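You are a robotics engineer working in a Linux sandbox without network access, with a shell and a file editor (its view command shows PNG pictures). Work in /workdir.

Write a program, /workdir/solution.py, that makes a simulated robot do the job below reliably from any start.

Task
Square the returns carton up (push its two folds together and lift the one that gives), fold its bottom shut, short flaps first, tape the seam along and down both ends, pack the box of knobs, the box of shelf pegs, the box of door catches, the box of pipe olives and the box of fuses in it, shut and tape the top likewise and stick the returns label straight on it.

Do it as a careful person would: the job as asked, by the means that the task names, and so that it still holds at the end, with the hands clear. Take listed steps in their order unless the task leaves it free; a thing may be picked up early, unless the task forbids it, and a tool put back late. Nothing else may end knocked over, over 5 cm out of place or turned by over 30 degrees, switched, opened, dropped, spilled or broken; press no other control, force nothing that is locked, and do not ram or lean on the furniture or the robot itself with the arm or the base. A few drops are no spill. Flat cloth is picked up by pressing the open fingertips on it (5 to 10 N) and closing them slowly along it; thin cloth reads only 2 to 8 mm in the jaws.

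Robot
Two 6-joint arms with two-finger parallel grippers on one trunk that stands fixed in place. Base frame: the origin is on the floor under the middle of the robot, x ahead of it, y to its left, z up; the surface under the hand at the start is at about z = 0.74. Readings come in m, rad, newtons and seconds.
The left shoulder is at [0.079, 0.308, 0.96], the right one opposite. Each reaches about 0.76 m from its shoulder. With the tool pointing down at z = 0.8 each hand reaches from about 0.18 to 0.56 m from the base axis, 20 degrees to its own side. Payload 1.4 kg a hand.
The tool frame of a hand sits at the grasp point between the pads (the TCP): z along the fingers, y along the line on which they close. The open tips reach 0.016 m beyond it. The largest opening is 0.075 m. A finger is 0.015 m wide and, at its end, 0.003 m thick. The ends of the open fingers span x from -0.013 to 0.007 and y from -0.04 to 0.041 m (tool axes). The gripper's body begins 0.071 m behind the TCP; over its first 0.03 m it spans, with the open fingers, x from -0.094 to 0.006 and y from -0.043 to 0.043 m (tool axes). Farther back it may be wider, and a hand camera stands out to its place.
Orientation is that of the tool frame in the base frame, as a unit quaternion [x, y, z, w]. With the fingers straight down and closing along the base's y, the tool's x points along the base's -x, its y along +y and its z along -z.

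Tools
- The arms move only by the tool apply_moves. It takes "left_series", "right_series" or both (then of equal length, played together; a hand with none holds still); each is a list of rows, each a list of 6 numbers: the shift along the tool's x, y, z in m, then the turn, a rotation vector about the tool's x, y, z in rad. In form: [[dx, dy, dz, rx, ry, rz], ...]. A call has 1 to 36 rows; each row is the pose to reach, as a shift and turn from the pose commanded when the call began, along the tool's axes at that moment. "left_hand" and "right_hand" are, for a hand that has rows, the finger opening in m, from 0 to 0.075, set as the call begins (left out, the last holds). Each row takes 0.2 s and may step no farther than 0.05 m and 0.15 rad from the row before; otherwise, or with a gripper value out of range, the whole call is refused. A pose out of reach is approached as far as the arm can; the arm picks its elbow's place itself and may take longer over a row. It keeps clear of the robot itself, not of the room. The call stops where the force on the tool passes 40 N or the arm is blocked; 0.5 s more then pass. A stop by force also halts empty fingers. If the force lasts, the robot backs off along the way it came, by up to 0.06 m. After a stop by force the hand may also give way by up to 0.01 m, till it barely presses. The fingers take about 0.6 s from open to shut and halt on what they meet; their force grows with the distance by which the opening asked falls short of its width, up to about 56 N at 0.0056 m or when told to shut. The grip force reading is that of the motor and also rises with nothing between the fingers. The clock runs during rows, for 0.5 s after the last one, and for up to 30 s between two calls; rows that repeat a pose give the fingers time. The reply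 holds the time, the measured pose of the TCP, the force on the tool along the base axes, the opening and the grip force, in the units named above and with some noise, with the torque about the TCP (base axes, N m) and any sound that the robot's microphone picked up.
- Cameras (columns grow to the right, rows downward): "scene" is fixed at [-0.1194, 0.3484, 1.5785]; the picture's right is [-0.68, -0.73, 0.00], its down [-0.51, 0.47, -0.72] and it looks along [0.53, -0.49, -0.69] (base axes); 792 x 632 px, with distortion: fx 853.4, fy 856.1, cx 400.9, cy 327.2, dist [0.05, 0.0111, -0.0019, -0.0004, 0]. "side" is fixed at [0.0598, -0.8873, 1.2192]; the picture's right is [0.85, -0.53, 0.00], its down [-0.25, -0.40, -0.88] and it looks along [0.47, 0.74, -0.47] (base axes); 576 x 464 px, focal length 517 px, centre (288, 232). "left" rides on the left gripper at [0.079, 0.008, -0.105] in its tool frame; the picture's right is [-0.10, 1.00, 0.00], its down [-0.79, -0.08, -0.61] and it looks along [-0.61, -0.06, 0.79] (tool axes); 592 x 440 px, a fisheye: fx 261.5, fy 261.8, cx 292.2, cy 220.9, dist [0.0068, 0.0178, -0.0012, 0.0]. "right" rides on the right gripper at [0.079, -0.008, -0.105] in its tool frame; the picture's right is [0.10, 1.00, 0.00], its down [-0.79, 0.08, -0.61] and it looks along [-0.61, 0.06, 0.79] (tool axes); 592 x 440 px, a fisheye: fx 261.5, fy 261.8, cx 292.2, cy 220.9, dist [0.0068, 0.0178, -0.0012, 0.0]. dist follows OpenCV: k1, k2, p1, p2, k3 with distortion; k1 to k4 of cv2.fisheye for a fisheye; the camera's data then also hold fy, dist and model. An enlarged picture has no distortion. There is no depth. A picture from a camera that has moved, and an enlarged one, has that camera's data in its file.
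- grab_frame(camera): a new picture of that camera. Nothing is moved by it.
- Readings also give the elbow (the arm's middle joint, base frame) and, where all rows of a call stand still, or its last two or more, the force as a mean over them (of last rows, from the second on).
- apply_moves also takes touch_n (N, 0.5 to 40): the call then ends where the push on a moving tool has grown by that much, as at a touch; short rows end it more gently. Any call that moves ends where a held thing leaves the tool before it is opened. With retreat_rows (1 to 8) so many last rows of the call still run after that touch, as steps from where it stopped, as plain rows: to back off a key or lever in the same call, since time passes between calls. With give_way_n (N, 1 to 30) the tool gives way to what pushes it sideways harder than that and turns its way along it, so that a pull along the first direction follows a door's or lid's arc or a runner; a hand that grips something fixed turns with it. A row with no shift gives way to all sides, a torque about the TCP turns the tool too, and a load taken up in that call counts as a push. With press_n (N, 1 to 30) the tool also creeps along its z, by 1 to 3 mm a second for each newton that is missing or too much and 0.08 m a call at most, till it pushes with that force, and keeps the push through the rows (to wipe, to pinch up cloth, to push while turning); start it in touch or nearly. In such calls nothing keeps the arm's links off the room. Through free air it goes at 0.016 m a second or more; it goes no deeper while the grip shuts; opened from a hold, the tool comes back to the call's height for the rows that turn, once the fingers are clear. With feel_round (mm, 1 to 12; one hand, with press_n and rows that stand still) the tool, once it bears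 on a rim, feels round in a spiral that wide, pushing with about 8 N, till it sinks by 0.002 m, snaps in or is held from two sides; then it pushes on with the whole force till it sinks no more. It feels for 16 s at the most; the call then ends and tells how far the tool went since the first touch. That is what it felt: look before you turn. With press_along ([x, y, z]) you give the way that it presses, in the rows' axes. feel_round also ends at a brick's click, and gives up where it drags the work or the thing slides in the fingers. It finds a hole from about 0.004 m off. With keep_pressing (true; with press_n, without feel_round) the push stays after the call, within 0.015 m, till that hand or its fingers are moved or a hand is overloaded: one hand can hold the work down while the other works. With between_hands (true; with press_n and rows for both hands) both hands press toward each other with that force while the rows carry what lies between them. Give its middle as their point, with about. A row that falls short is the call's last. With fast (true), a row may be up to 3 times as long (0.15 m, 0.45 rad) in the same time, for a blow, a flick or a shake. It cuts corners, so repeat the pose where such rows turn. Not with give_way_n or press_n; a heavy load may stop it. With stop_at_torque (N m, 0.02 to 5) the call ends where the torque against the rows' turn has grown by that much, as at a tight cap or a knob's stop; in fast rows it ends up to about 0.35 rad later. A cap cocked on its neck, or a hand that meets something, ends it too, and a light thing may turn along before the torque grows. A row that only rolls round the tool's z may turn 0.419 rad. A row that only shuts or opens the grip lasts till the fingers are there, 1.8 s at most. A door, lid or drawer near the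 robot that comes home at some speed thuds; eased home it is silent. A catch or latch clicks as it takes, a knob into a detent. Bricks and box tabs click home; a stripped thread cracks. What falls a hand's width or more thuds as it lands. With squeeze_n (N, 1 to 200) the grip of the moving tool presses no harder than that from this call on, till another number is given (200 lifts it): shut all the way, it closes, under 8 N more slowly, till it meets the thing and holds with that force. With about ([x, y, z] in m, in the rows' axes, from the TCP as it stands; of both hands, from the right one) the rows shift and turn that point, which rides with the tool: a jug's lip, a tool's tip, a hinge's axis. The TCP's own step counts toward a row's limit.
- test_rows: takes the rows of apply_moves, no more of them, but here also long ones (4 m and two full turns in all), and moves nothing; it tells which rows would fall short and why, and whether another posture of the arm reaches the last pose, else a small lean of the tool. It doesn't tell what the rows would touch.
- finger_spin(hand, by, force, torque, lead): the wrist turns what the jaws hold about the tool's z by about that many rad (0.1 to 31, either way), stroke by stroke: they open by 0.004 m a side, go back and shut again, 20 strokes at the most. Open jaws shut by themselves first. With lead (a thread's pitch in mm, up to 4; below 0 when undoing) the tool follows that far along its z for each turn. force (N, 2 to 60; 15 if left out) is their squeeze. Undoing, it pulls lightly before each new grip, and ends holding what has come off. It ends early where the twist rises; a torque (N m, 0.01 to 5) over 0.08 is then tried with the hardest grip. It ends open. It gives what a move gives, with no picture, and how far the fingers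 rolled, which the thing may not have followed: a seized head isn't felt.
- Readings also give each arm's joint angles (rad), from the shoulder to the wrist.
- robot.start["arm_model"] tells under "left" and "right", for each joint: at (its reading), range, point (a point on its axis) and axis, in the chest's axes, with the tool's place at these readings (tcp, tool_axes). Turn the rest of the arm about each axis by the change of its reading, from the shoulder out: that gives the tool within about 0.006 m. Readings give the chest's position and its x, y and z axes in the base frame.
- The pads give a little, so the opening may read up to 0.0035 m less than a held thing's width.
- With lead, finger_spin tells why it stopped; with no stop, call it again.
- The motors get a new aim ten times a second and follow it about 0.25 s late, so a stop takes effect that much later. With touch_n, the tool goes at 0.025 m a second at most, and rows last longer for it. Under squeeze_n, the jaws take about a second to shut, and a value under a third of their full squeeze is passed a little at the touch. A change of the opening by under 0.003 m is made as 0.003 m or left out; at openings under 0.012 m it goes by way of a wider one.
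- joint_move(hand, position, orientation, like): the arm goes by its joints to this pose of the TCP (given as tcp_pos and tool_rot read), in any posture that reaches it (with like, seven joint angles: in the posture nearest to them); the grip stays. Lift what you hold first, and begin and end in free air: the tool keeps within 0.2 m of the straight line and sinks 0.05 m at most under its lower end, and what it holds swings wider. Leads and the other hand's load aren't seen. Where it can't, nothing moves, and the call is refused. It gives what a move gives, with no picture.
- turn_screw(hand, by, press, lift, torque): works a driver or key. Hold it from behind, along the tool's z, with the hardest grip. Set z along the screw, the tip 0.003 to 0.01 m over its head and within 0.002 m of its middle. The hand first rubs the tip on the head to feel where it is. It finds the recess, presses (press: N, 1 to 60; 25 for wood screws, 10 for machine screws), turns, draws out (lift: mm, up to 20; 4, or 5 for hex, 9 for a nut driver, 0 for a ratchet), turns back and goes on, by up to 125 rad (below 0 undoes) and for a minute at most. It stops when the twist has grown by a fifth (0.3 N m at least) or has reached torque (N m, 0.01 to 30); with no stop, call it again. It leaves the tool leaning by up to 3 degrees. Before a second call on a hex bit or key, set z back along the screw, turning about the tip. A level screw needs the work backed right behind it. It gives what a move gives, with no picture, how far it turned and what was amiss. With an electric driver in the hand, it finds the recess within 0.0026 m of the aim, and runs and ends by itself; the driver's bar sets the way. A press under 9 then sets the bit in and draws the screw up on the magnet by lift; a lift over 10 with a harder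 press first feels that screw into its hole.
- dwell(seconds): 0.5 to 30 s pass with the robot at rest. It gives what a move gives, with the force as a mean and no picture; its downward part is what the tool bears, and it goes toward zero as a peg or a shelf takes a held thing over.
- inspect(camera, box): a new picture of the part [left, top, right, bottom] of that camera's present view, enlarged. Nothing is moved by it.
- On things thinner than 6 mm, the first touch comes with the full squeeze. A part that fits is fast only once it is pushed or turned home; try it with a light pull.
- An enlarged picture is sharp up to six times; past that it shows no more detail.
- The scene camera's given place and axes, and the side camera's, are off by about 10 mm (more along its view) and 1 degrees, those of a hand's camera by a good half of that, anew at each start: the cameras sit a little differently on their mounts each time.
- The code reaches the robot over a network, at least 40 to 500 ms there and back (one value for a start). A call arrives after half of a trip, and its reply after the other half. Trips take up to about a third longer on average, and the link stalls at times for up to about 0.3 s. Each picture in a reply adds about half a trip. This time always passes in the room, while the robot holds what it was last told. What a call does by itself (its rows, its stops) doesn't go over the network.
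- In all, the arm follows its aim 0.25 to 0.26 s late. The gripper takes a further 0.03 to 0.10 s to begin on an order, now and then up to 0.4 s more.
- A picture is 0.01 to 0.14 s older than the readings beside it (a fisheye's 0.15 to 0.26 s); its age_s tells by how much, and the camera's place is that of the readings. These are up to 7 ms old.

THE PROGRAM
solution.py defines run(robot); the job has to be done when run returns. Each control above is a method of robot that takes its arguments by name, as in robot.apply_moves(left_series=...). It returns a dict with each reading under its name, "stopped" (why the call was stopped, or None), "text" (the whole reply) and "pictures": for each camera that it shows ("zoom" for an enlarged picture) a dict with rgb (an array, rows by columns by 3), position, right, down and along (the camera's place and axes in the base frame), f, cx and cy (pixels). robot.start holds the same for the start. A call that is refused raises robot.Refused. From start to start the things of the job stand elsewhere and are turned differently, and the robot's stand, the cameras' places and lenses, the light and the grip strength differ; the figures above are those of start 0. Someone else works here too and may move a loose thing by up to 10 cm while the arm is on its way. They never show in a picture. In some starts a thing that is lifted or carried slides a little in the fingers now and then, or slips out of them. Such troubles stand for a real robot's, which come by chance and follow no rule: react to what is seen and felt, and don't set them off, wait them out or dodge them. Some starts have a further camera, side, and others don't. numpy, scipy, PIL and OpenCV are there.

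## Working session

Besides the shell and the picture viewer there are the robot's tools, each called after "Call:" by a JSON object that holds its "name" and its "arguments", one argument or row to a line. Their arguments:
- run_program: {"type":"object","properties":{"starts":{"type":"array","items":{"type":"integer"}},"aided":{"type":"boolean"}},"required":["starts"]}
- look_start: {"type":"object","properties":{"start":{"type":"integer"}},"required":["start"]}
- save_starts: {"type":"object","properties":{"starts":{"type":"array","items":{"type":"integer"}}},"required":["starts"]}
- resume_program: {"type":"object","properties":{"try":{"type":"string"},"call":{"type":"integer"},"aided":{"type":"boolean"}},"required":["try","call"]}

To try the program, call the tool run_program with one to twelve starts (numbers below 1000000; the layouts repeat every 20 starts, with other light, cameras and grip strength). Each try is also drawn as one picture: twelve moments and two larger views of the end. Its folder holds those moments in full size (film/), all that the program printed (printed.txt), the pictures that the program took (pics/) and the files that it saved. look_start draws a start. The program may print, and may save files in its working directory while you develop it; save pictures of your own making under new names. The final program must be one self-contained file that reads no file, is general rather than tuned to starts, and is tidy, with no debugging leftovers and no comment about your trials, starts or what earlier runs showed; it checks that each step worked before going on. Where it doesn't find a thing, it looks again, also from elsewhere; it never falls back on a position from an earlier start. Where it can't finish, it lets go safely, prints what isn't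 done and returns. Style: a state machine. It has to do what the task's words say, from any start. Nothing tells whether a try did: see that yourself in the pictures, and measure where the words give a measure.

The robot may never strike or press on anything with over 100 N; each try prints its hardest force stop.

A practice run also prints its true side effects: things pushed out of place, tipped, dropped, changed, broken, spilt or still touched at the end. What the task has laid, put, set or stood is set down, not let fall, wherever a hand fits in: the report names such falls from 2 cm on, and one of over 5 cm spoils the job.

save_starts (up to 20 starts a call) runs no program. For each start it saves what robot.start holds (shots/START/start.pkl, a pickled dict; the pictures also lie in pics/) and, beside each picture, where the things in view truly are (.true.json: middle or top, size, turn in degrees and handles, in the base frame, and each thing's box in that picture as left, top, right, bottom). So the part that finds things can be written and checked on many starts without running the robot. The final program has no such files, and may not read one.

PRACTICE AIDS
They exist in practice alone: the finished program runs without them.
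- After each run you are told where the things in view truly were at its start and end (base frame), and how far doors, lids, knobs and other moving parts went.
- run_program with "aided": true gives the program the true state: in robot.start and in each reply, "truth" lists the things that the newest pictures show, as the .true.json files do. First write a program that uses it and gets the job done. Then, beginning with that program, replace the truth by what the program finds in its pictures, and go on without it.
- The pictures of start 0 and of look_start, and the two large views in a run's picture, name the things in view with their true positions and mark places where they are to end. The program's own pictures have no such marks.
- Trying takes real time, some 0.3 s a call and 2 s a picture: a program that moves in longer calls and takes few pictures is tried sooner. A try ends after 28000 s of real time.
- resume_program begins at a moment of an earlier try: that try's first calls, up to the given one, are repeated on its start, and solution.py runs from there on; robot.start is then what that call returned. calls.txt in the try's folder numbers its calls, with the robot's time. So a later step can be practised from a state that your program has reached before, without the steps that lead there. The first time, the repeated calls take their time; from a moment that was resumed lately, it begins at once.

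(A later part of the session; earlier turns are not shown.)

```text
truly, at the end (base frame, m): returns carton middle [0.461, -0.215, 0.742], turned -65.0 degrees; box of knobs middle [0.468, 0.015, 0.758], turned 83.0 degrees; returns carton inside top [0.421, -0.234, 0.828], turned -65.0 degrees; box of shelf pegs middle [0.454, 0.145, 0.755], turned 133.0 degrees; box of door catches middle [0.374, 0.012, 0.757], turned -123.0 degrees; box of pipe olives middle [0.744, -0.113, 0.756], turned 114.0 degrees; box of fuses middle [0.617, -0.077, 0.754], turned -147.0 degrees; returns label middle [0.597, 0.097, 0.815], turned -79.0 degrees; returns carton left bottom flap middle [0.365, -0.221, 0.749], turned to 0.0 degrees (shut 90.0, open 0.0); returns carton front bottom flap middle [0.376, -0.255, 0.742], turned to 0.0 degrees (shut 90.0, open 0.0); returns carton left wall middle [0.446, -0.183, 0.749], turned to 2.0 degrees (shut 90.0, open 0.0); returns carton back bottom flap middle [0.449, -0.408, 0.752], turned to 0.0 degrees (shut 90.0, open 0.0); returns carton right bottom flap middle [0.468, -0.438, 0.745], turned to -0.0 degrees (shut 90.0, open 0.0); returns carton left top flap middle [0.527, -0.144, 0.749], turned to 0.0 degrees (shut 90.0, open 0.0); returns carton back wall middle [0.534, -0.368, 0.752], turned to 178.0 degrees (shut 90.0, open 0.0); returns carton front top flap middle [0.546, -0.174, 0.742], turned to 0.0 degrees (shut 90.0, open 0.0)
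truly, parts that move: returns carton left bottom flap turns from 90 (shut) to 0 (open) degrees: 0 at the start, 0 to 0 on the way, 0 at the end; returns carton front bottom flap turns from 90 (shut) to 0 (open) degrees: 0 at the start, 0 to 0 on the way, 0 at the end; returns carton left wall turns from 90 (shut) to 0 (open) degrees: 2 at the start, 2 to 2 on the way, 2 at the end; returns carton back bottom flap turns from 90 (shut) to 0 (open) degrees: 0 at the start, 0 to 0 on the way, 0 at the end; returns carton right bottom flap turns from 90 (shut) to 0 (open) degrees: -0 at the start, -0 to -0 on the way, -0 at the end; returns carton left top flap turns from 90 (shut) to 0 (open) degrees: 0 at the start, 0 to 0 on the way, 0 at the end; returns carton back wall turns from 90 (shut) to 0 (open) degrees: 178 at the start, 178 to 178 on the way, 178 at the end; returns carton front top flap turns from 90 (shut) to 0 (open) degrees: 0 at the start, 0 to 0 on the way, 0 at the end
Traceback (most recent call last):
  File "solution.py", line 3446, in run
    try: (EXPERIMENT or Job.run)(job)
         ~~~~~~~~~~~~~~~~~~~~~~~^^^^^
  File "solution.py", line 3268, in run
    self.state = self.fall_back() if troubled else self.steps()[self.state]() or State(self.state + 1)
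                                                   ~~~~~~~~~~~~~~~~~~~~~~~~^^
  File "solution.py", line 1832, in survey
    views += self.calibrate()
             ~~~~~~~~~~~~~~^^
  File "solution.py", line 1877, in calibrate
    goals[hand] = self.vantage(hand, target, other, (0.27, 0.35, 0.43), lambda Q, T: (
                  ~~~~~~~~~~~~^^^^^^^^^^^^^^^^^^^^^^^^^^^^^^^^^^^^^^^^^^^^^^^^^^^^^^^^
  File "solution.py", line 1570, in vantage
    room = self.rate(hand, poses, arm.width, solid=solid, held=arm.held, other=(other[0], other[1] + 0.012))
                                                                                ~~~~~^^^
TypeError: 'NoneType' object is not subscriptable

start 247: the program crashed; ended at 0 s after 1 calls; force stops 0; side effects: none; picture: runs/066_start247/film.png
truly, at the start (base frame, m): returns carton middle [0.409, -0.207, 0.742], turned -64.0 degrees; box of knobs middle [0.349, 0.018, 0.758], turned 63.0 degrees; returns carton inside top [0.369, -0.227, 0.828], turned -64.0 degrees; box of shelf pegs middle [0.474, 0.02, 0.755], turned -82.0 degrees; box of door catches middle [0.501, 0.134, 0.757], turned 139.0 degrees; box of pipe olives middle [0.366, 0.197, 0.756], turned -174.0 degrees; box of fuses middle [0.621, -0.036, 0.754], turned -92.0 degrees; returns label middle [0.636, 0.101, 0.815], turned -70.0 degrees; returns carton left bottom flap middle [0.313, -0.215, 0.749], turned to 0.0 degrees (shut 90.0, open 0.0); returns carton front bottom flap middle [0.325, -0.248, 0.742], turned to 0.0 degrees (shut 90.0, open 0.0); returns carton left wall middle [0.394, -0.176, 0.749], turned to 2.0 degrees (shut 90.0, open 0.0); returns carton back bottom flap middle [0.398, -0.401, 0.752], turned to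 0.0 degrees (shut 90.0, open 0.0); returns carton back wall middle [0.482, -0.361, 0.752], turned to 178.0 degrees (shut 90.0, open 0.0); returns carton left top flap middle [0.475, -0.137, 0.749], turned to 0.0 degrees (shut 90.0, open 0.0); returns carton front top flap middle [0.494, -0.167, 0.742], turned to 0.0 degrees (shut 90.0, open 0.0); returns carton right bottom flap middle [0.416, -0.431, 0.745], turned to -0.0 degrees (shut 90.0, open 0.0)
truly, at the end (base frame, m): returns carton middle [0.409, -0.207, 0.742], turned -64.0 degrees; box of knobs middle [0.349, 0.018, 0.758], turned 63.0 degrees; returns carton inside top [0.369, -0.227, 0.828], turned -64.0 degrees; box of shelf pegs middle [0.474, 0.02, 0.755], turned -82.0 degrees; box of door catches middle [0.501, 0.134, 0.757], turned 139.0 degrees; box of pipe olives middle [0.366, 0.197, 0.756], turned -174.0 degrees; box of fuses middle [0.621, -0.036, 0.754], turned -92.0 degrees; returns label middle [0.636, 0.101, 0.815], turned -70.0 degrees; returns carton left bottom flap middle [0.313, -0.215, 0.749], turned to 0.0 degrees (shut 90.0, open 0.0); returns carton front bottom flap middle [0.325, -0.248, 0.742], turned to 0.0 degrees (shut 90.0, open 0.0); returns carton left wall middle [0.394, -0.176, 0.749], turned to 2.0 degrees (shut 90.0, open 0.0); returns carton back bottom flap middle [0.398, -0.401, 0.752], turned to 0.0 degrees (shut 90.0, open 0.0); returns carton left top flap middle [0.475, -0.137, 0.749], turned to 0.0 degrees (shut 90.0, open 0.0); returns carton back wall middle [0.482, -0.361, 0.752], turned to 178.0 degrees (shut 90.0, open 0.0); returns carton front top flap middle [0.494, -0.167, 0.742], turned to 0.0 degrees (shut 90.0, open 0.0); returns carton right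 bottom flap middle [0.416, -0.431, 0.745], turned to -0.0 degrees (shut 90.0, open 0.0)
truly, parts that move: returns carton left bottom flap turns from 90 (shut) to 0 (open) degrees: 0 at the start, 0 to 0 on the way, 0 at the end; returns carton front bottom flap turns from 90 (shut) to 0 (open) degrees: 0 at the start, 0 to 0 on the way, 0 at the end; returns carton left wall turns from 90 (shut) to 0 (open) degrees: 2 at the start, 2 to 2 on the way, 2 at the end; returns carton back bottom flap turns from 90 (shut) to 0 (open) degrees: 0 at the start, 0 to 0 on the way, 0 at the end; returns carton back wall turns from 90 (shut) to 0 (open) degrees: 178 at the start, 178 to 178 on the way, 178 at the end; returns carton left top flap turns from 90 (shut) to 0 (open) degrees: 0 at the start, 0 to 0 on the way, 0 at the end; returns carton front top flap turns from 90 (shut) to 0 (open) degrees: 0 at the start, 0 to 0 on the way, 0 at the end; returns carton right bottom flap turns from 90 (shut) to 0 (open) degrees: -0 at the start, -0 to -0 on the way, -0 at the end
Traceback (most recent call last):
  File "solution.py", line 3446, in run
    try: (EXPERIMENT or Job.run)(job)
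         ~~~~~~~~~~~~~~~~~~~~~~~^^^^^
  File "solution.py", line 3268, in run
    self.state = self.fall_back() if troubled else self.steps()[self.state]() or State(self.state + 1)
                                                   ~~~~~~~~~~~~~~~~~~~~~~~~^^
  File "solution.py", line 1832, in survey
    views += self.calibrate()
             ~~~~~~~~~~~~~~^^
  File "solution.py", line 1877, in calibrate
    goals[hand] = self.vantage(hand, target, other, (0.27, 0.35, 0.43), lambda Q, T: (
                  ~~~~~~~~~~~~^^^^^^^^^^^^^^^^^^^^^^^^^^^^^^^^^^^^^^^^^^^^^^^^^^^^^^^^
  File "solution.py", line 1570, in vantage
    room = self.rate(hand, poses, arm.width, solid=solid, held=arm.held, other=(other[0], other[1] + 0.012))
                                                                                ~~~~~^^^
TypeError: 'NoneType' object is not subscriptable

start 233: the program crashed; ended at 1 s after 1 calls; force stops 0; side effects: none; picture: runs/066_start233/film.png
truly, at the start (base frame, m): returns carton middle [0.362, -0.171, 0.742], turned -79.0 degrees; box of knobs middle [0.525, 0.057, 0.758], turned -89.0 degrees; returns carton inside top [0.318, -0.18, 0.828], turned -79.0 degrees; box of shelf pegs middle [0.335, 0.051, 0.755], turned 55.0 degrees; box of door catches middle [0.417, 0.268, 0.757], turned 106.0 degrees; box of pipe olives middle [0.443, 0.054, 0.756], turned -95.0 degrees; box of fuses middle [0.616, 0.065, 0.754], turned -147.0 degrees; returns label middle [0.536, 0.209, 0.815], turned -112.0 degrees; returns carton left wall middle [0.355, -0.136, 0.749], turned to 2.0 degrees (shut 90.0, open 0.0); returns carton front bottom flap middle [0.27, -0.189, 0.742], turned to 0.0 degrees (shut 90.0, open 0.0);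 returns carton left bottom flap middle [0.267, -0.154, 0.749], turned to 0.0 degrees (shut 90.0, open 0.0); returns carton back wall middle [0.396, -0.337, 0.752], turned to 178.0 degrees (shut 90.0, open 0.0); returns carton left top flap middle [0.443, -0.118, 0.749], turned to 0.0 degrees (shut 90.0, open 0.0); returns carton front top flap middle [0.454, -0.152, 0.742], turned to 0.0 degrees (shut 90.0, open 0.0); returns carton back bottom flap middle [0.304, -0.356, 0.752], turned to 0.0 degrees (shut 90.0, open 0.0); returns carton right wall middle [0.403, -0.372, 0.745], turned to 2.0 degrees (shut 90.0, open 0.0)
truly, at the end (base frame, m): returns carton middle [0.362, -0.171, 0.742], turned -79.0 degrees; box of knobs middle [0.525, 0.057, 0.758], turned -89.0 degrees; returns carton inside top [0.318, -0.18, 0.828], turned -79.0 degrees; box of shelf pegs middle [0.335, 0.051, 0.755], turned 55.0 degrees; box of door catches middle [0.417, 0.268, 0.757], turned 106.0 degrees; box of pipe olives middle [0.443, 0.054, 0.756], turned -95.0 degrees; box of fuses middle [0.616, 0.065, 0.754], turned -147.0 degrees; returns label middle [0.536, 0.209, 0.815], turned -112.0 degrees; returns carton left wall middle [0.355, -0.136, 0.749], turned to 2.0 degrees (shut 90.0, open 0.0); returns carton front bottom flap middle [0.27, -0.189, 0.742], turned to 0.0 degrees (shut 90.0, open 0.0); returns carton left bottom flap middle [0.267, -0.154, 0.749], turned to 0.0 degrees (shut 90.0, open 0.0); returns carton back wall middle [0.396, -0.337, 0.752], turned to 178.0 degrees (shut 90.0, open 0.0); returns carton left top flap middle [0.443, -0.118, 0.749], turned to 0.0 degrees (shut 90.0, open 0.0); returns carton front top flap middle [0.454, -0.152, 0.742],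 turned to 0.0 degrees (shut 90.0, open 0.0); returns carton back bottom flap middle [0.304, -0.356, 0.752], turned to 0.0 degrees (shut 90.0, open 0.0); returns carton right wall middle [0.403, -0.372, 0.745], turned to 2.0 degrees (shut 90.0, open 0.0)
truly, parts that move: returns carton left wall turns from 90 (shut) to 0 (open) degrees: 2 at the start, 2 to 2 on the way, 2 at the end; returns carton front bottom flap turns from 90 (shut) to 0 (open) degrees: 0 at the start, 0 to 0 on the way, 0 at the end; returns carton left bottom flap turns from 90 (shut) to 0 (open) degrees: 0 at the start, 0 to 0 on the way, 0 at the end; returns carton back wall turns from 90 (shut) to 0 (open) degrees: 178 at the start, 178 to 178 on the way, 178 at the end; returns carton left top flap turns from 90 (shut) to 0 (open) degrees: 0 at the start, 0 to 0 on the way, 0 at the end; returns carton front top flap turns from 90 (shut) to 0 (open) degrees: 0 at the start, 0 to 0 on the way, 0 at the end; returns carton back bottom flap turns from 90 (shut) to 0 (open) degrees: 0 at the start, 0 to 0 on the way, 0 at the end; returns carton right wall turns from 90 (shut) to 0 (open) degrees: 2 at the start, 2 to 2 on the way, 2 at the end
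Traceback (most recent call last):
  File "solution.py", line 3446, in run
    try: (EXPERIMENT or Job.run)(job)
         ~~~~~~~~~~~~~~~~~~~~~~~^^^^^
  File "solution.py", line 3268, in run
    self.state = self.fall_back() if troubled else self.steps()[self.state]() or State(self.state + 1)
                                                   ~~~~~~~~~~~~~~~~~~~~~~~~^^
  File "solution.py", line 1832, in survey
    views += self.calibrate()
             ~~~~~~~~~~~~~~^^
  File "solution.py", line 1877, in calibrate
    goals[hand] = self.vantage(hand, target, other, (0.27, 0.35, 0.43), lambda Q, T: (
                  ~~~~~~~~~~~~^^^^^^^^^^^^^^^^^^^^^^^^^^^^^^^^^^^^^^^^^^^^^^^^^^^^^^^^
  File "solution.py", line 1570, in vantage
    room = self.rate(hand, poses, arm.width, solid=solid, held=arm.held, other=(other[0], other[1] + 0.012))
                                                                                ~~~~~^^^
TypeError: 'NoneType' object is not subscriptable
```

```bash
cd /workdir && grep -n "other" src/g_bench.py | head -40 && cat mk.sh && cat svall.sh && cat smoke.py | head -60
```

```text
61:        """A little chance for the scores of some choices, so that a step that failed is tried another way."""
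79:    def vantage(self, hand, target, other, distances=(0.3, 0.38, 0.46), worth=None, solid=()):
80:        """A pose near the present one from which to look at a point, clear of the other arm's balls.
84:        room = self.rate(hand, poses, arm.width, solid=solid, held=arm.held, other=(other[0], other[1] + 0.012))
94:        """Takes a hand to the first of some poses. Before that, the other arm gets out of the way of all
100:        if gaps_of(idle.balls(), [*self.blocks(FIXTURES), *sweep], other=(middles, radii + 0.015)) < 0.01:
107:        """Draws some hands off their work, each the way that is the freest and keeps off the other arm."""
110:            T, other = arm.goal, self.arms[OTHER[arm.hand]]
111:            home, away = (unit(way * (1, 1, 0)) for way in (SHOULDER[arm.hand] - origin(T), origin(T) - origin(other.goal)))
113:            apart = off_balls(*arm.balls(arm.linkage.inverse(ways)[0]), *other.balls())
142:            other = OTHER[hand]
143:            balls = self.swept(other, goals[other], OPEN) if other in goals else self.arms[other].balls()
161:        """Looks at the carton. Where too little of its outline is as expected, searches for it, also in other shapes."""
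162:        views, others = self.views(corners(self.carton.blocks()), hands), self.screens("carton")
163:        fit = self.eyes.fit(views, others)
167:            fit = self.seek(views, others, self.shapes(), fit)
168:        fit = self.unfold(views, others, fit)
176:    def seek(self, views, others, shapes, fit):
185:                trial = self.eyes.fit(views, others, starts=(16, 4))
194:    def unfold(self, views, others, fit):
195:        """A better fit, where one of the upper flaps stands otherwise than it was thought to."""
202:            scores = [sum(evidence(Outline(view, carton.folded([side], angle), others).met(1.5)) for view in views)
209:        trial = self.eyes.fit(views, others, starts=(8, 1))
226:        """Searches the table for a thing, from one place after another."""
#!/bin/bash
# mk.sh ['python lines to append']  -> solution.py = library + dev helpers + settings
cd /workdir; cat src/*.py > solution.py; printf '%s\n' "$@" >> solution.py; python3 -m py_compile solution.py
#!/bin/bash
cd /workdir; (./py tmp/sv.py 41 42 43 46 48 > tmp/s_a.txt 2>&1 & ./py tmp/sv.py 51 52 54 55 58 > tmp/s_b.txt 2>&1; wait); cat tmp/s_a.txt tmp/s_b.txt
"""loads solution.py the way the runner does and runs it till the first robot call"""
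import runpy,sys,os
sys.path.insert(0,'/workdir');import devlib as D
class Stop(BaseException): pass
class R:
    class Refused(Exception): pass
    start=D.start(5)
    def __getattr__(s,k):
        if k in('apply_moves','grab_frame','inspect','dwell','joint_move'): raise Stop(k)
        raise AttributeError(k)
os.makedirs('/workdir/tmp/smoke',exist_ok=True);os.chdir('/workdir/tmp/smoke')
try: runpy.run_path('/workdir/solution.py')['run'](R())
except Stop as e: print('smoke ok, reached',e)
```

```bash
cd /workdir && cat src/g_bench.py
```

```text
# ----------------------------------------------------------------------------
# What all steps share: looking, making way, picking up and putting down.
# ----------------------------------------------------------------------------
SURE = 0.66


class Moved(Trouble):
    """A thing is not where it was when the step was planned."""


def best(score, why, least=0.0):
    """The index of the best of some choices, if that is good enough."""
    k = int(np.argmax(score))
    note(f"  plan {why}: {score[k]:.4f} ({int((score > least).sum())} of {len(score)})")  # DEV
    if score[k] < least:
        raise Trouble(f"the arms can't {why}")
    return k


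def hovering(T, by=0.06):
    """A tool drawn off its work, half up and half back."""
    return shifted(T, times(by, unit(Z - axis(T, 2))))


def over(T, by):
    """The same, but in the plane of the jaws."""
    up = Z - times(axis(T, 1) @ Z, axis(T, 1))
    return shifted(T, times(by, unit(up - axis(T, 2))))


def gazes(target, distances):
    """Tool poses from which a hand's camera has a point in plain sight, beside the fingers."""
    azimuth, height, roll, far = choices(rad(np.arange(0, 360, 20)), rad([28, 42, 56, 70, 84]),
                                         rad(np.arange(0, 360, 30)), distances)
    ray = aimed(azimuth, math.pi / 2 - height, roll)
    return pose(target - times(far, ray[..., 2]), ray @ rot(X, rad(-22))) @ inv(HAND_CAMERA)


def downward(Q, poses):
    """The worth of looking from above."""
    return 3 * along(poses @ HAND_CAMERA, rot(X, rad(22))[:, 2]) @ -Z


class Bench(Motion):
    """The robot at its bench, and what it knows of the things there."""

    def __init__(self, robot):
        super().__init__(robot)
        self.things = {}
        self.holding = {}
        self.taken_from = {}

    @property
    def carton(self):
        return self.eyes.carton

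    def whim(self, shape):
        """A little chance for the scores of some choices, so that a step that failed is tried another way."""
        tries = self.tries[self.state]
        return 0.002 * min(tries, 3) * np.random.default_rng(tries).random(shape)

    def enter(self, name, thing):
        """Notes where a thing lies."""
        self.things[name] = thing
        self.room[name] = thing.bounds()

    def screens(self, *but):
        """What may hide a thing from a camera."""
        return self.blocks((*FIXTURES, "card", "unseen", *but))

    def swept(self, hand, poses, width=0.0):
        """The balls of an arm in all of some poses."""
        middles, radii = self.arms[hand].balls(self.arms[hand].linkage.inverse(poses.reshape(-1, 4, 4))[0], width)
        return middles.reshape(-1, 3), np.tile(radii, len(middles))

    def vantage(self, hand, target, other, distances=(0.3, 0.38, 0.46), worth=None, solid=()):
        """A pose near the present one from which to look at a point, clear of the other arm's balls.
        Where there is none, the hand's parking pose."""
        arm = self.arms[hand]
        poses = gazes(target, distances)
        room = self.rate(hand, poses, arm.width, solid=solid, held=arm.held, other=(other[0], other[1] + 0.012))
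        poses, room = poses[room > 0.01, 0], room[room > 0.01]
        if not len(poses):
            return PARKED[hand]
        Q = arm.linkage.inverse(poses)[0]
        score = 60 * np.minimum(room, 0.03) - 0.5 * joint_distance(Q, arm.joints) + 0.8 * axis(poses, 2) @ -Z
        score += 3 * np.minimum(SIDE[hand] * (origin(poses)[:, 1] - target[1]), 0.2)
        return poses[np.argmax(score + (worth(Q, poses) if worth else 0))]

    def approach(self, hand, poses, width=None, margin=0.025, sweep=()):
        """Takes a hand to the first of some poses. Before that, the other arm gets out of the way of all
        of them, and of the blocks that the work will sweep through."""
        arm, idle, poses = self.arms[hand], self.arms[OTHER[hand]], poses.reshape(-1, 4, 4)
        widest, sweep = max(arm.width, width or 0), [(T, half + 0.02) for T, half in sweep]
        way = self.way(hand, poses[0], widest, None, margin / 2)
        middles, radii = self.swept(hand, poses if way is None else chained(arm.linkage.forward(way[::-3]), poses), widest)
        if gaps_of(idle.balls(), [*self.blocks(FIXTURES), *sweep], other=(middles, radii + 0.015)) < 0.01:
            aside = self.vantage(idle.hand, origin(self.carton.T), (middles, radii + 0.012), solid=sweep)
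            blocked = self.ways({idle.hand: aside}, {idle.hand: idle.width}, margin) is None
            self.travel(PARKED if blocked else {idle.hand: aside})
        self.travel({hand: poses[0]}, None if width is None else {hand: width}, margin)

    def retreat(self, hands):
        """Draws some hands off their work, each the way that is the freest and keeps off the other arm."""
        paths = {}
        for arm in map(self.arms.get, hands):
            T, other = arm.goal, self.arms[OTHER[arm.hand]]
            home, away = (unit(way * (1, 1, 0)) for way in (SHOULDER[arm.hand] - origin(T), origin(T) - origin(other.goal)))
            ways = chained(hovering(T), backed(T, 0.05), raised(T, 0.06), shifted(T, 0.04 * (Z + [home, away])), raised(T, 0.02))
            apart = off_balls(*arm.balls(arm.linkage.inverse(ways)[0]), *other.balls())
            score = np.minimum(self.rate(arm.hand, ways[:, None], arm.width, held=arm.held), 0.02) + 0.5 * np.minimum(apart, 0.035)
            paths[arm.hand] = ways[np.argmax(score)]
        if paths:
            self.move(paths, speed=0.12)

    def make_way(self, hand, blocks):
        """Parks an arm if it is in one of some blocks."""
        if gaps_of(self.arms[hand].balls(), blocks) < 0:
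            self.travel({hand: PARKED[hand]})

    def face(self, hand, points, normal, least):
        """Takes a hand's camera to where it sees some points of a surface, near enough to its normal (a cosine)."""
        def worth(Q, poses):
            eyes = origin(poses @ HAND_CAMERA)
            return 10 * (np.minimum(unit(eyes - middle) @ normal, least) - screened(eyes[:, None], points, self.carton.blocks()).mean(1))

        middle = points.mean(0)
        self.travel({hand: self.vantage(hand, middle, self.arms[OTHER[hand]].balls(), (0.22, 0.28, 0.36), worth)})

    def stand_back(self, hands=HANDS):
        """Takes hands to where they see the carton."""
        def worth(Q, poses):
            """The arm is not to hide the carton from the scene camera."""
            middles, radii = self.arms[hand].balls(Q)
            return 300 * self.whim(len(Q)) - 2.5 * behind(origin(self.eyes.fixed["scene"].T), points, middles, radii).mean(-1)

        target, points, goals = origin(self.carton.T), corners(self.carton.blocks()[1::3] + self.carton.blocks()[::3]), {}
        for hand in hands:
            other = OTHER[hand]
            balls = self.swept(other, goals[other], OPEN) if other in goals else self.arms[other].balls()
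            goals[hand] = self.vantage(hand, target, balls, worth=worth)
        self.travel(goals)

    def views(self, P, hands=HANDS):
        """New views of some points, from the fixed cameras and from the hands that face them."""
        views = [self.eyes.take(name, P) for name in self.eyes.fixed]
        for arm in map(self.arms.get, hands):
            rays = unit(at(inv(arm.linkage.camera(arm.joints)), P))
            if np.mean((rays[:, 2] > 0.55) & (rays[:, 1] < 0.3)) > 0.15:
                views.append(self.eyes.take(arm.hand))
        return views

    def shapes(self):
        """The shapes that the carton may have come to."""
        return [self.carton]

    def watch(self, hands=HANDS, sure=0.68):
        """Looks at the carton. Where too little of its outline is as expected, searches for it, also in other shapes."""
        views, others = self.views(corners(self.carton.blocks()), hands), self.screens("carton")
        fit = self.eyes.fit(views, others)
        self.show("watch", views, fit)  # DEV
        if fit.share < sure:
            views = [self.eyes.take(name) for name in self.eyes.fixed] + [view for view in views if view.camera in HANDS]
            fit = self.seek(views, others, self.shapes(), fit)
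        fit = self.unfold(views, others, fit)
        if fit.share < 0.5 or fit.count < 40:
            raise Trouble("the carton isn't seen")
        self.eyes.believe(fit)
        for view, T in zip(views, fit.cameras):
            view.T = T
        self.views_seen = views

    def seek(self, views, others, shapes, fit):
        """The best fit of the carton in any of some shapes, anywhere near."""
        loose = carton_doubt(0.01, 0.06, 0.1, dict.fromkeys(range(4), 0.15), height=0.003)
        known = self.eyes.carton, self.eyes.cov.copy()
        for shape, reach, turn in [(shape, *how) for how in ((0.14, 36), (0.2, 88)) for shape in shapes]:
            if turn > 36 and fit.share > 0.65:
                break
            for guess in search(views[-3:], shape, reach, rad(np.arange(-turn, turn + 1, 4)), 3):
                self.eyes.expect(guess, loose)
                trial = self.eyes.fit(views, others, starts=(16, 4))
                if trial.evidence > fit.evidence + 10:
                    fit, known = trial, (guess, self.eyes.cov.copy())
            if fit.share > 0.85:
                break
        self.eyes.carton, self.eyes.cov = known
        self.show("seek", views, fit)  # DEV
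        return fit

    def unfold(self, views, others, fit):
        """A better fit, where one of the upper flaps stands otherwise than it was thought to."""
        met, carton = np.concatenate(fit.met), fit.thing
        for side in range(4):
            own = met[fit.part == 3 * side + 1]
            if len(own) < 6 or np.mean(own > 0.3) > 0.45:
                continue
            angles = rad(np.arange(-20, 116 if self.state > State.STAND else 32, 4))
            scores = [sum(evidence(Outline(view, carton.folded([side], angle), others).met(1.5)) for view in views)
                      for angle in angles]
            carton = carton.folded([side], angles[int(np.argmax(scores))])
        if max(abs(angle - fit.thing.flaps[key]) for key, angle in carton.flaps.items()) < rad(6):
            return fit
        known = self.eyes.carton, self.eyes.cov.copy()
        self.eyes.expect(carton, carton_doubt(0.004, 0.03, 0.03, dict.fromkeys(range(4), 0.06), height=0.002))
        trial = self.eyes.fit(views, others, starts=(8, 1))
        self.show("unfold", views, trial)  # DEV
        if trial.evidence > fit.evidence + 5:
            return trial
        self.eyes.carton, self.eyes.cov = known
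        return fit

    def confirm_carton(self, hands=HANDS):
        """Looks at the carton once more before touching it."""
        before = self.carton.T
        self.eyes.loosen(carton_doubt(0.003, 0.015, 0.005))
        self.watch(hands)
        distance, angle = gap(before, self.carton.T)
        if distance > 0.02 or angle > 0.15:
            raise Moved("the carton has moved")

    def find(self, name):
        """Searches the table for a thing, from one place after another."""
        thing, hunch, likely = self.things[name], None, None
        middle = at(thing.T, thing.heart)
        self.room.pop(name, None)
        for reach, offset in ((0.15, NOWHERE), (0.2, 0.05 * X), (0.2, -0.05 * X), (0.7, 0.15 * Y), (0.7, -0.15 * Y), (0.7, 0.1 * X)):
            target = at(hunch.T, hunch.heart) if hunch else middle + offset
            hand = "left" if target[1] > -0.1 else "right"
            self.make_way(OTHER[hand], [block(pose(target + 0.2 * Z), 0.2, 0.2, 0.4)])
            self.travel({hand: self.vantage(hand, target, self.arms[OTHER[hand]].balls(), (0.24, 0.3, 0.38), downward)})
            views = [self.eyes.take(camera) for camera in (*self.eyes.fixed, hand)]
            spans = [np.clip(middle[i] + vec(-reach, reach), *limits) for i, limits in enumerate(self.table)]
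            found, merit = self.eyes.locate(thing.postures(), views, *spans, self.screens())
            self.show("find " + name, views, self.eyes.last)  # DEV
            again = found and hunch and gap(found.T, hunch.T)[0] < 0.012
            if merit > SURE and (again or np.array_equal(found.size, thing.postures()[0].size)):
                return self.enter(name, found)
            hunch, likely = (None, found) if again else (found, likely)
        self.enter(name, likely or thing)
        if not likely:
            raise Trouble(f"the {name} can't be found")

    def confirm(self, name, hand):
        """Looks at a thing from close by, before it is touched or after it has been put down."""
        thing = self.things[name]
        views = self.views(corners(thing.bounds()), [hand])
        fit = self.eyes.refine(thing, views, doubt(0.005, 0.1, 0.003), self.screens(name), starts=(30, 4, 1))
        self.show("confirm " + name, views, fit)  # DEV
        if fit.merit > 0.58:
            self.enter(name, fit.thing.placed(level(fit.thing.T, origin(thing.T)[2])))
        else:
            self.find(name)
        distance, angle = gap(thing.T, self.things[name].T)
        return distance < 0.02 and angle < 0.3

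    def grasp(self, hand, name, grip, opening, skew=0.0, squeeze=None):
        """Grips a thing with the tool at a pose in the thing's frame; a skewed grip turns it into line."""
        def place():
            return self.things[name].T @ pose(R=rot(Z, skew)) @ grip

        self.approach(hand, chained(over(place(), 0.07), place()), opening)
        arm = self.arms[hand]
        if not self.confirm(name, hand) or arm.linkage.inverse(over(place(), vec(0.04, 0)))[1].min() < 0:
            raise Moved(f"the {name} isn't where it was thought to be")
        thing = self.things[name]
        self.taken_from.setdefault(name, thing.T)
        self.move({hand: over(place(), 0.04)})
        self.settle(hand)
        self.move({hand: place()}, speed=0.07)
        self.settle(hand)
        off = self.off_course(hand)
        if off[2] > 0.008 or abs(off @ axis(arm.goal, 1)) > 0.01 or norm(off) > 0.016:
            self.move({hand: over(place(), 0.05)})
            raise Trouble(f"the {hand} hand doesn't get down round the {name}")
        self.grip({hand: 0}, squeeze_n=squeeze or thing.squeeze)
        across, size = np.abs(axis(grip, 1)), 2 * thing.bounds()[0][1]
        if not size[np.argmax(across)] - 0.008 < arm.width < across @ size + 0.008:
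            raise Trouble(f"the {hand} hand has missed the {name}")
        balls = thing.balls()
        arm.take(thing.weight, at(inv(grip), thing.middle), np.column_stack([at(inv(grip), balls[:, :3]), balls[:, 3]]))
        self.holding[hand] = name, grip, arm.width
        del self.room[name]

    def pick(self, hand, name, grip, opening, skew=0.0):
        self.grasp(hand, name, grip, opening, skew)
        self.move({hand: over(self.arms[hand].goal, 0.05)})
        self.check_hold(hand)

    def check_hold(self, hand):
        name, _, width = self.holding[hand]
        if self.arms[hand].width < width - self.things[name].play:
            raise Slipped(f"the {name} has slipped in the {hand} hand")

    def release(self, hand, place, opening):
        """Opens the hand where the thing that it holds has come to rest."""
        name = self.holding.pop(hand)[0]
        self.arms[hand].let_go()
        self.grip({hand: opening})
        self.enter(name, self.things[name].placed(place))

    def put(self, hand, place, opening):
        """Carries what a hand holds to a place on the table and leaves it there."""
        T = place @ self.holding[hand][1]
        self.approach(hand, chained(over(T, 0.05), T), margin=0.018)
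        self.check_hold(hand)
        self.move({hand: chained(raised(T, 0.02), raised(T, 0.008))})
        self.leave(hand, place, opening)

    def leave(self, hand, place, opening):
        name, grip, _ = self.holding[hand]
        self.move({hand: raised(place @ grip, -0.003)}, speed=0.04)
        self.release(hand, place, opening)
        self.move({hand: over(place @ grip, vec(0.03, 0.07))}, speed=0.15, hold=1)
        self.confirm(name, hand)

    def room_at(self, thing, places, but=(), also=()):
        """How far a thing would be from everything else at some places; below zero also where it overhangs."""
        P = at(places[:, None], spread(thing.placed(pose()).bounds()))
        foot, (low, high) = P[:, -25:, :2], np.transpose(self.table)
        room = np.minimum(foot - low, high - foot).min((1, 2)) - 0.005
        on = room > 0
        room[on] = off_blocks(P[on], [*self.blocks((*FIXTURES, *but)), *also]).min(1)
        return room
```

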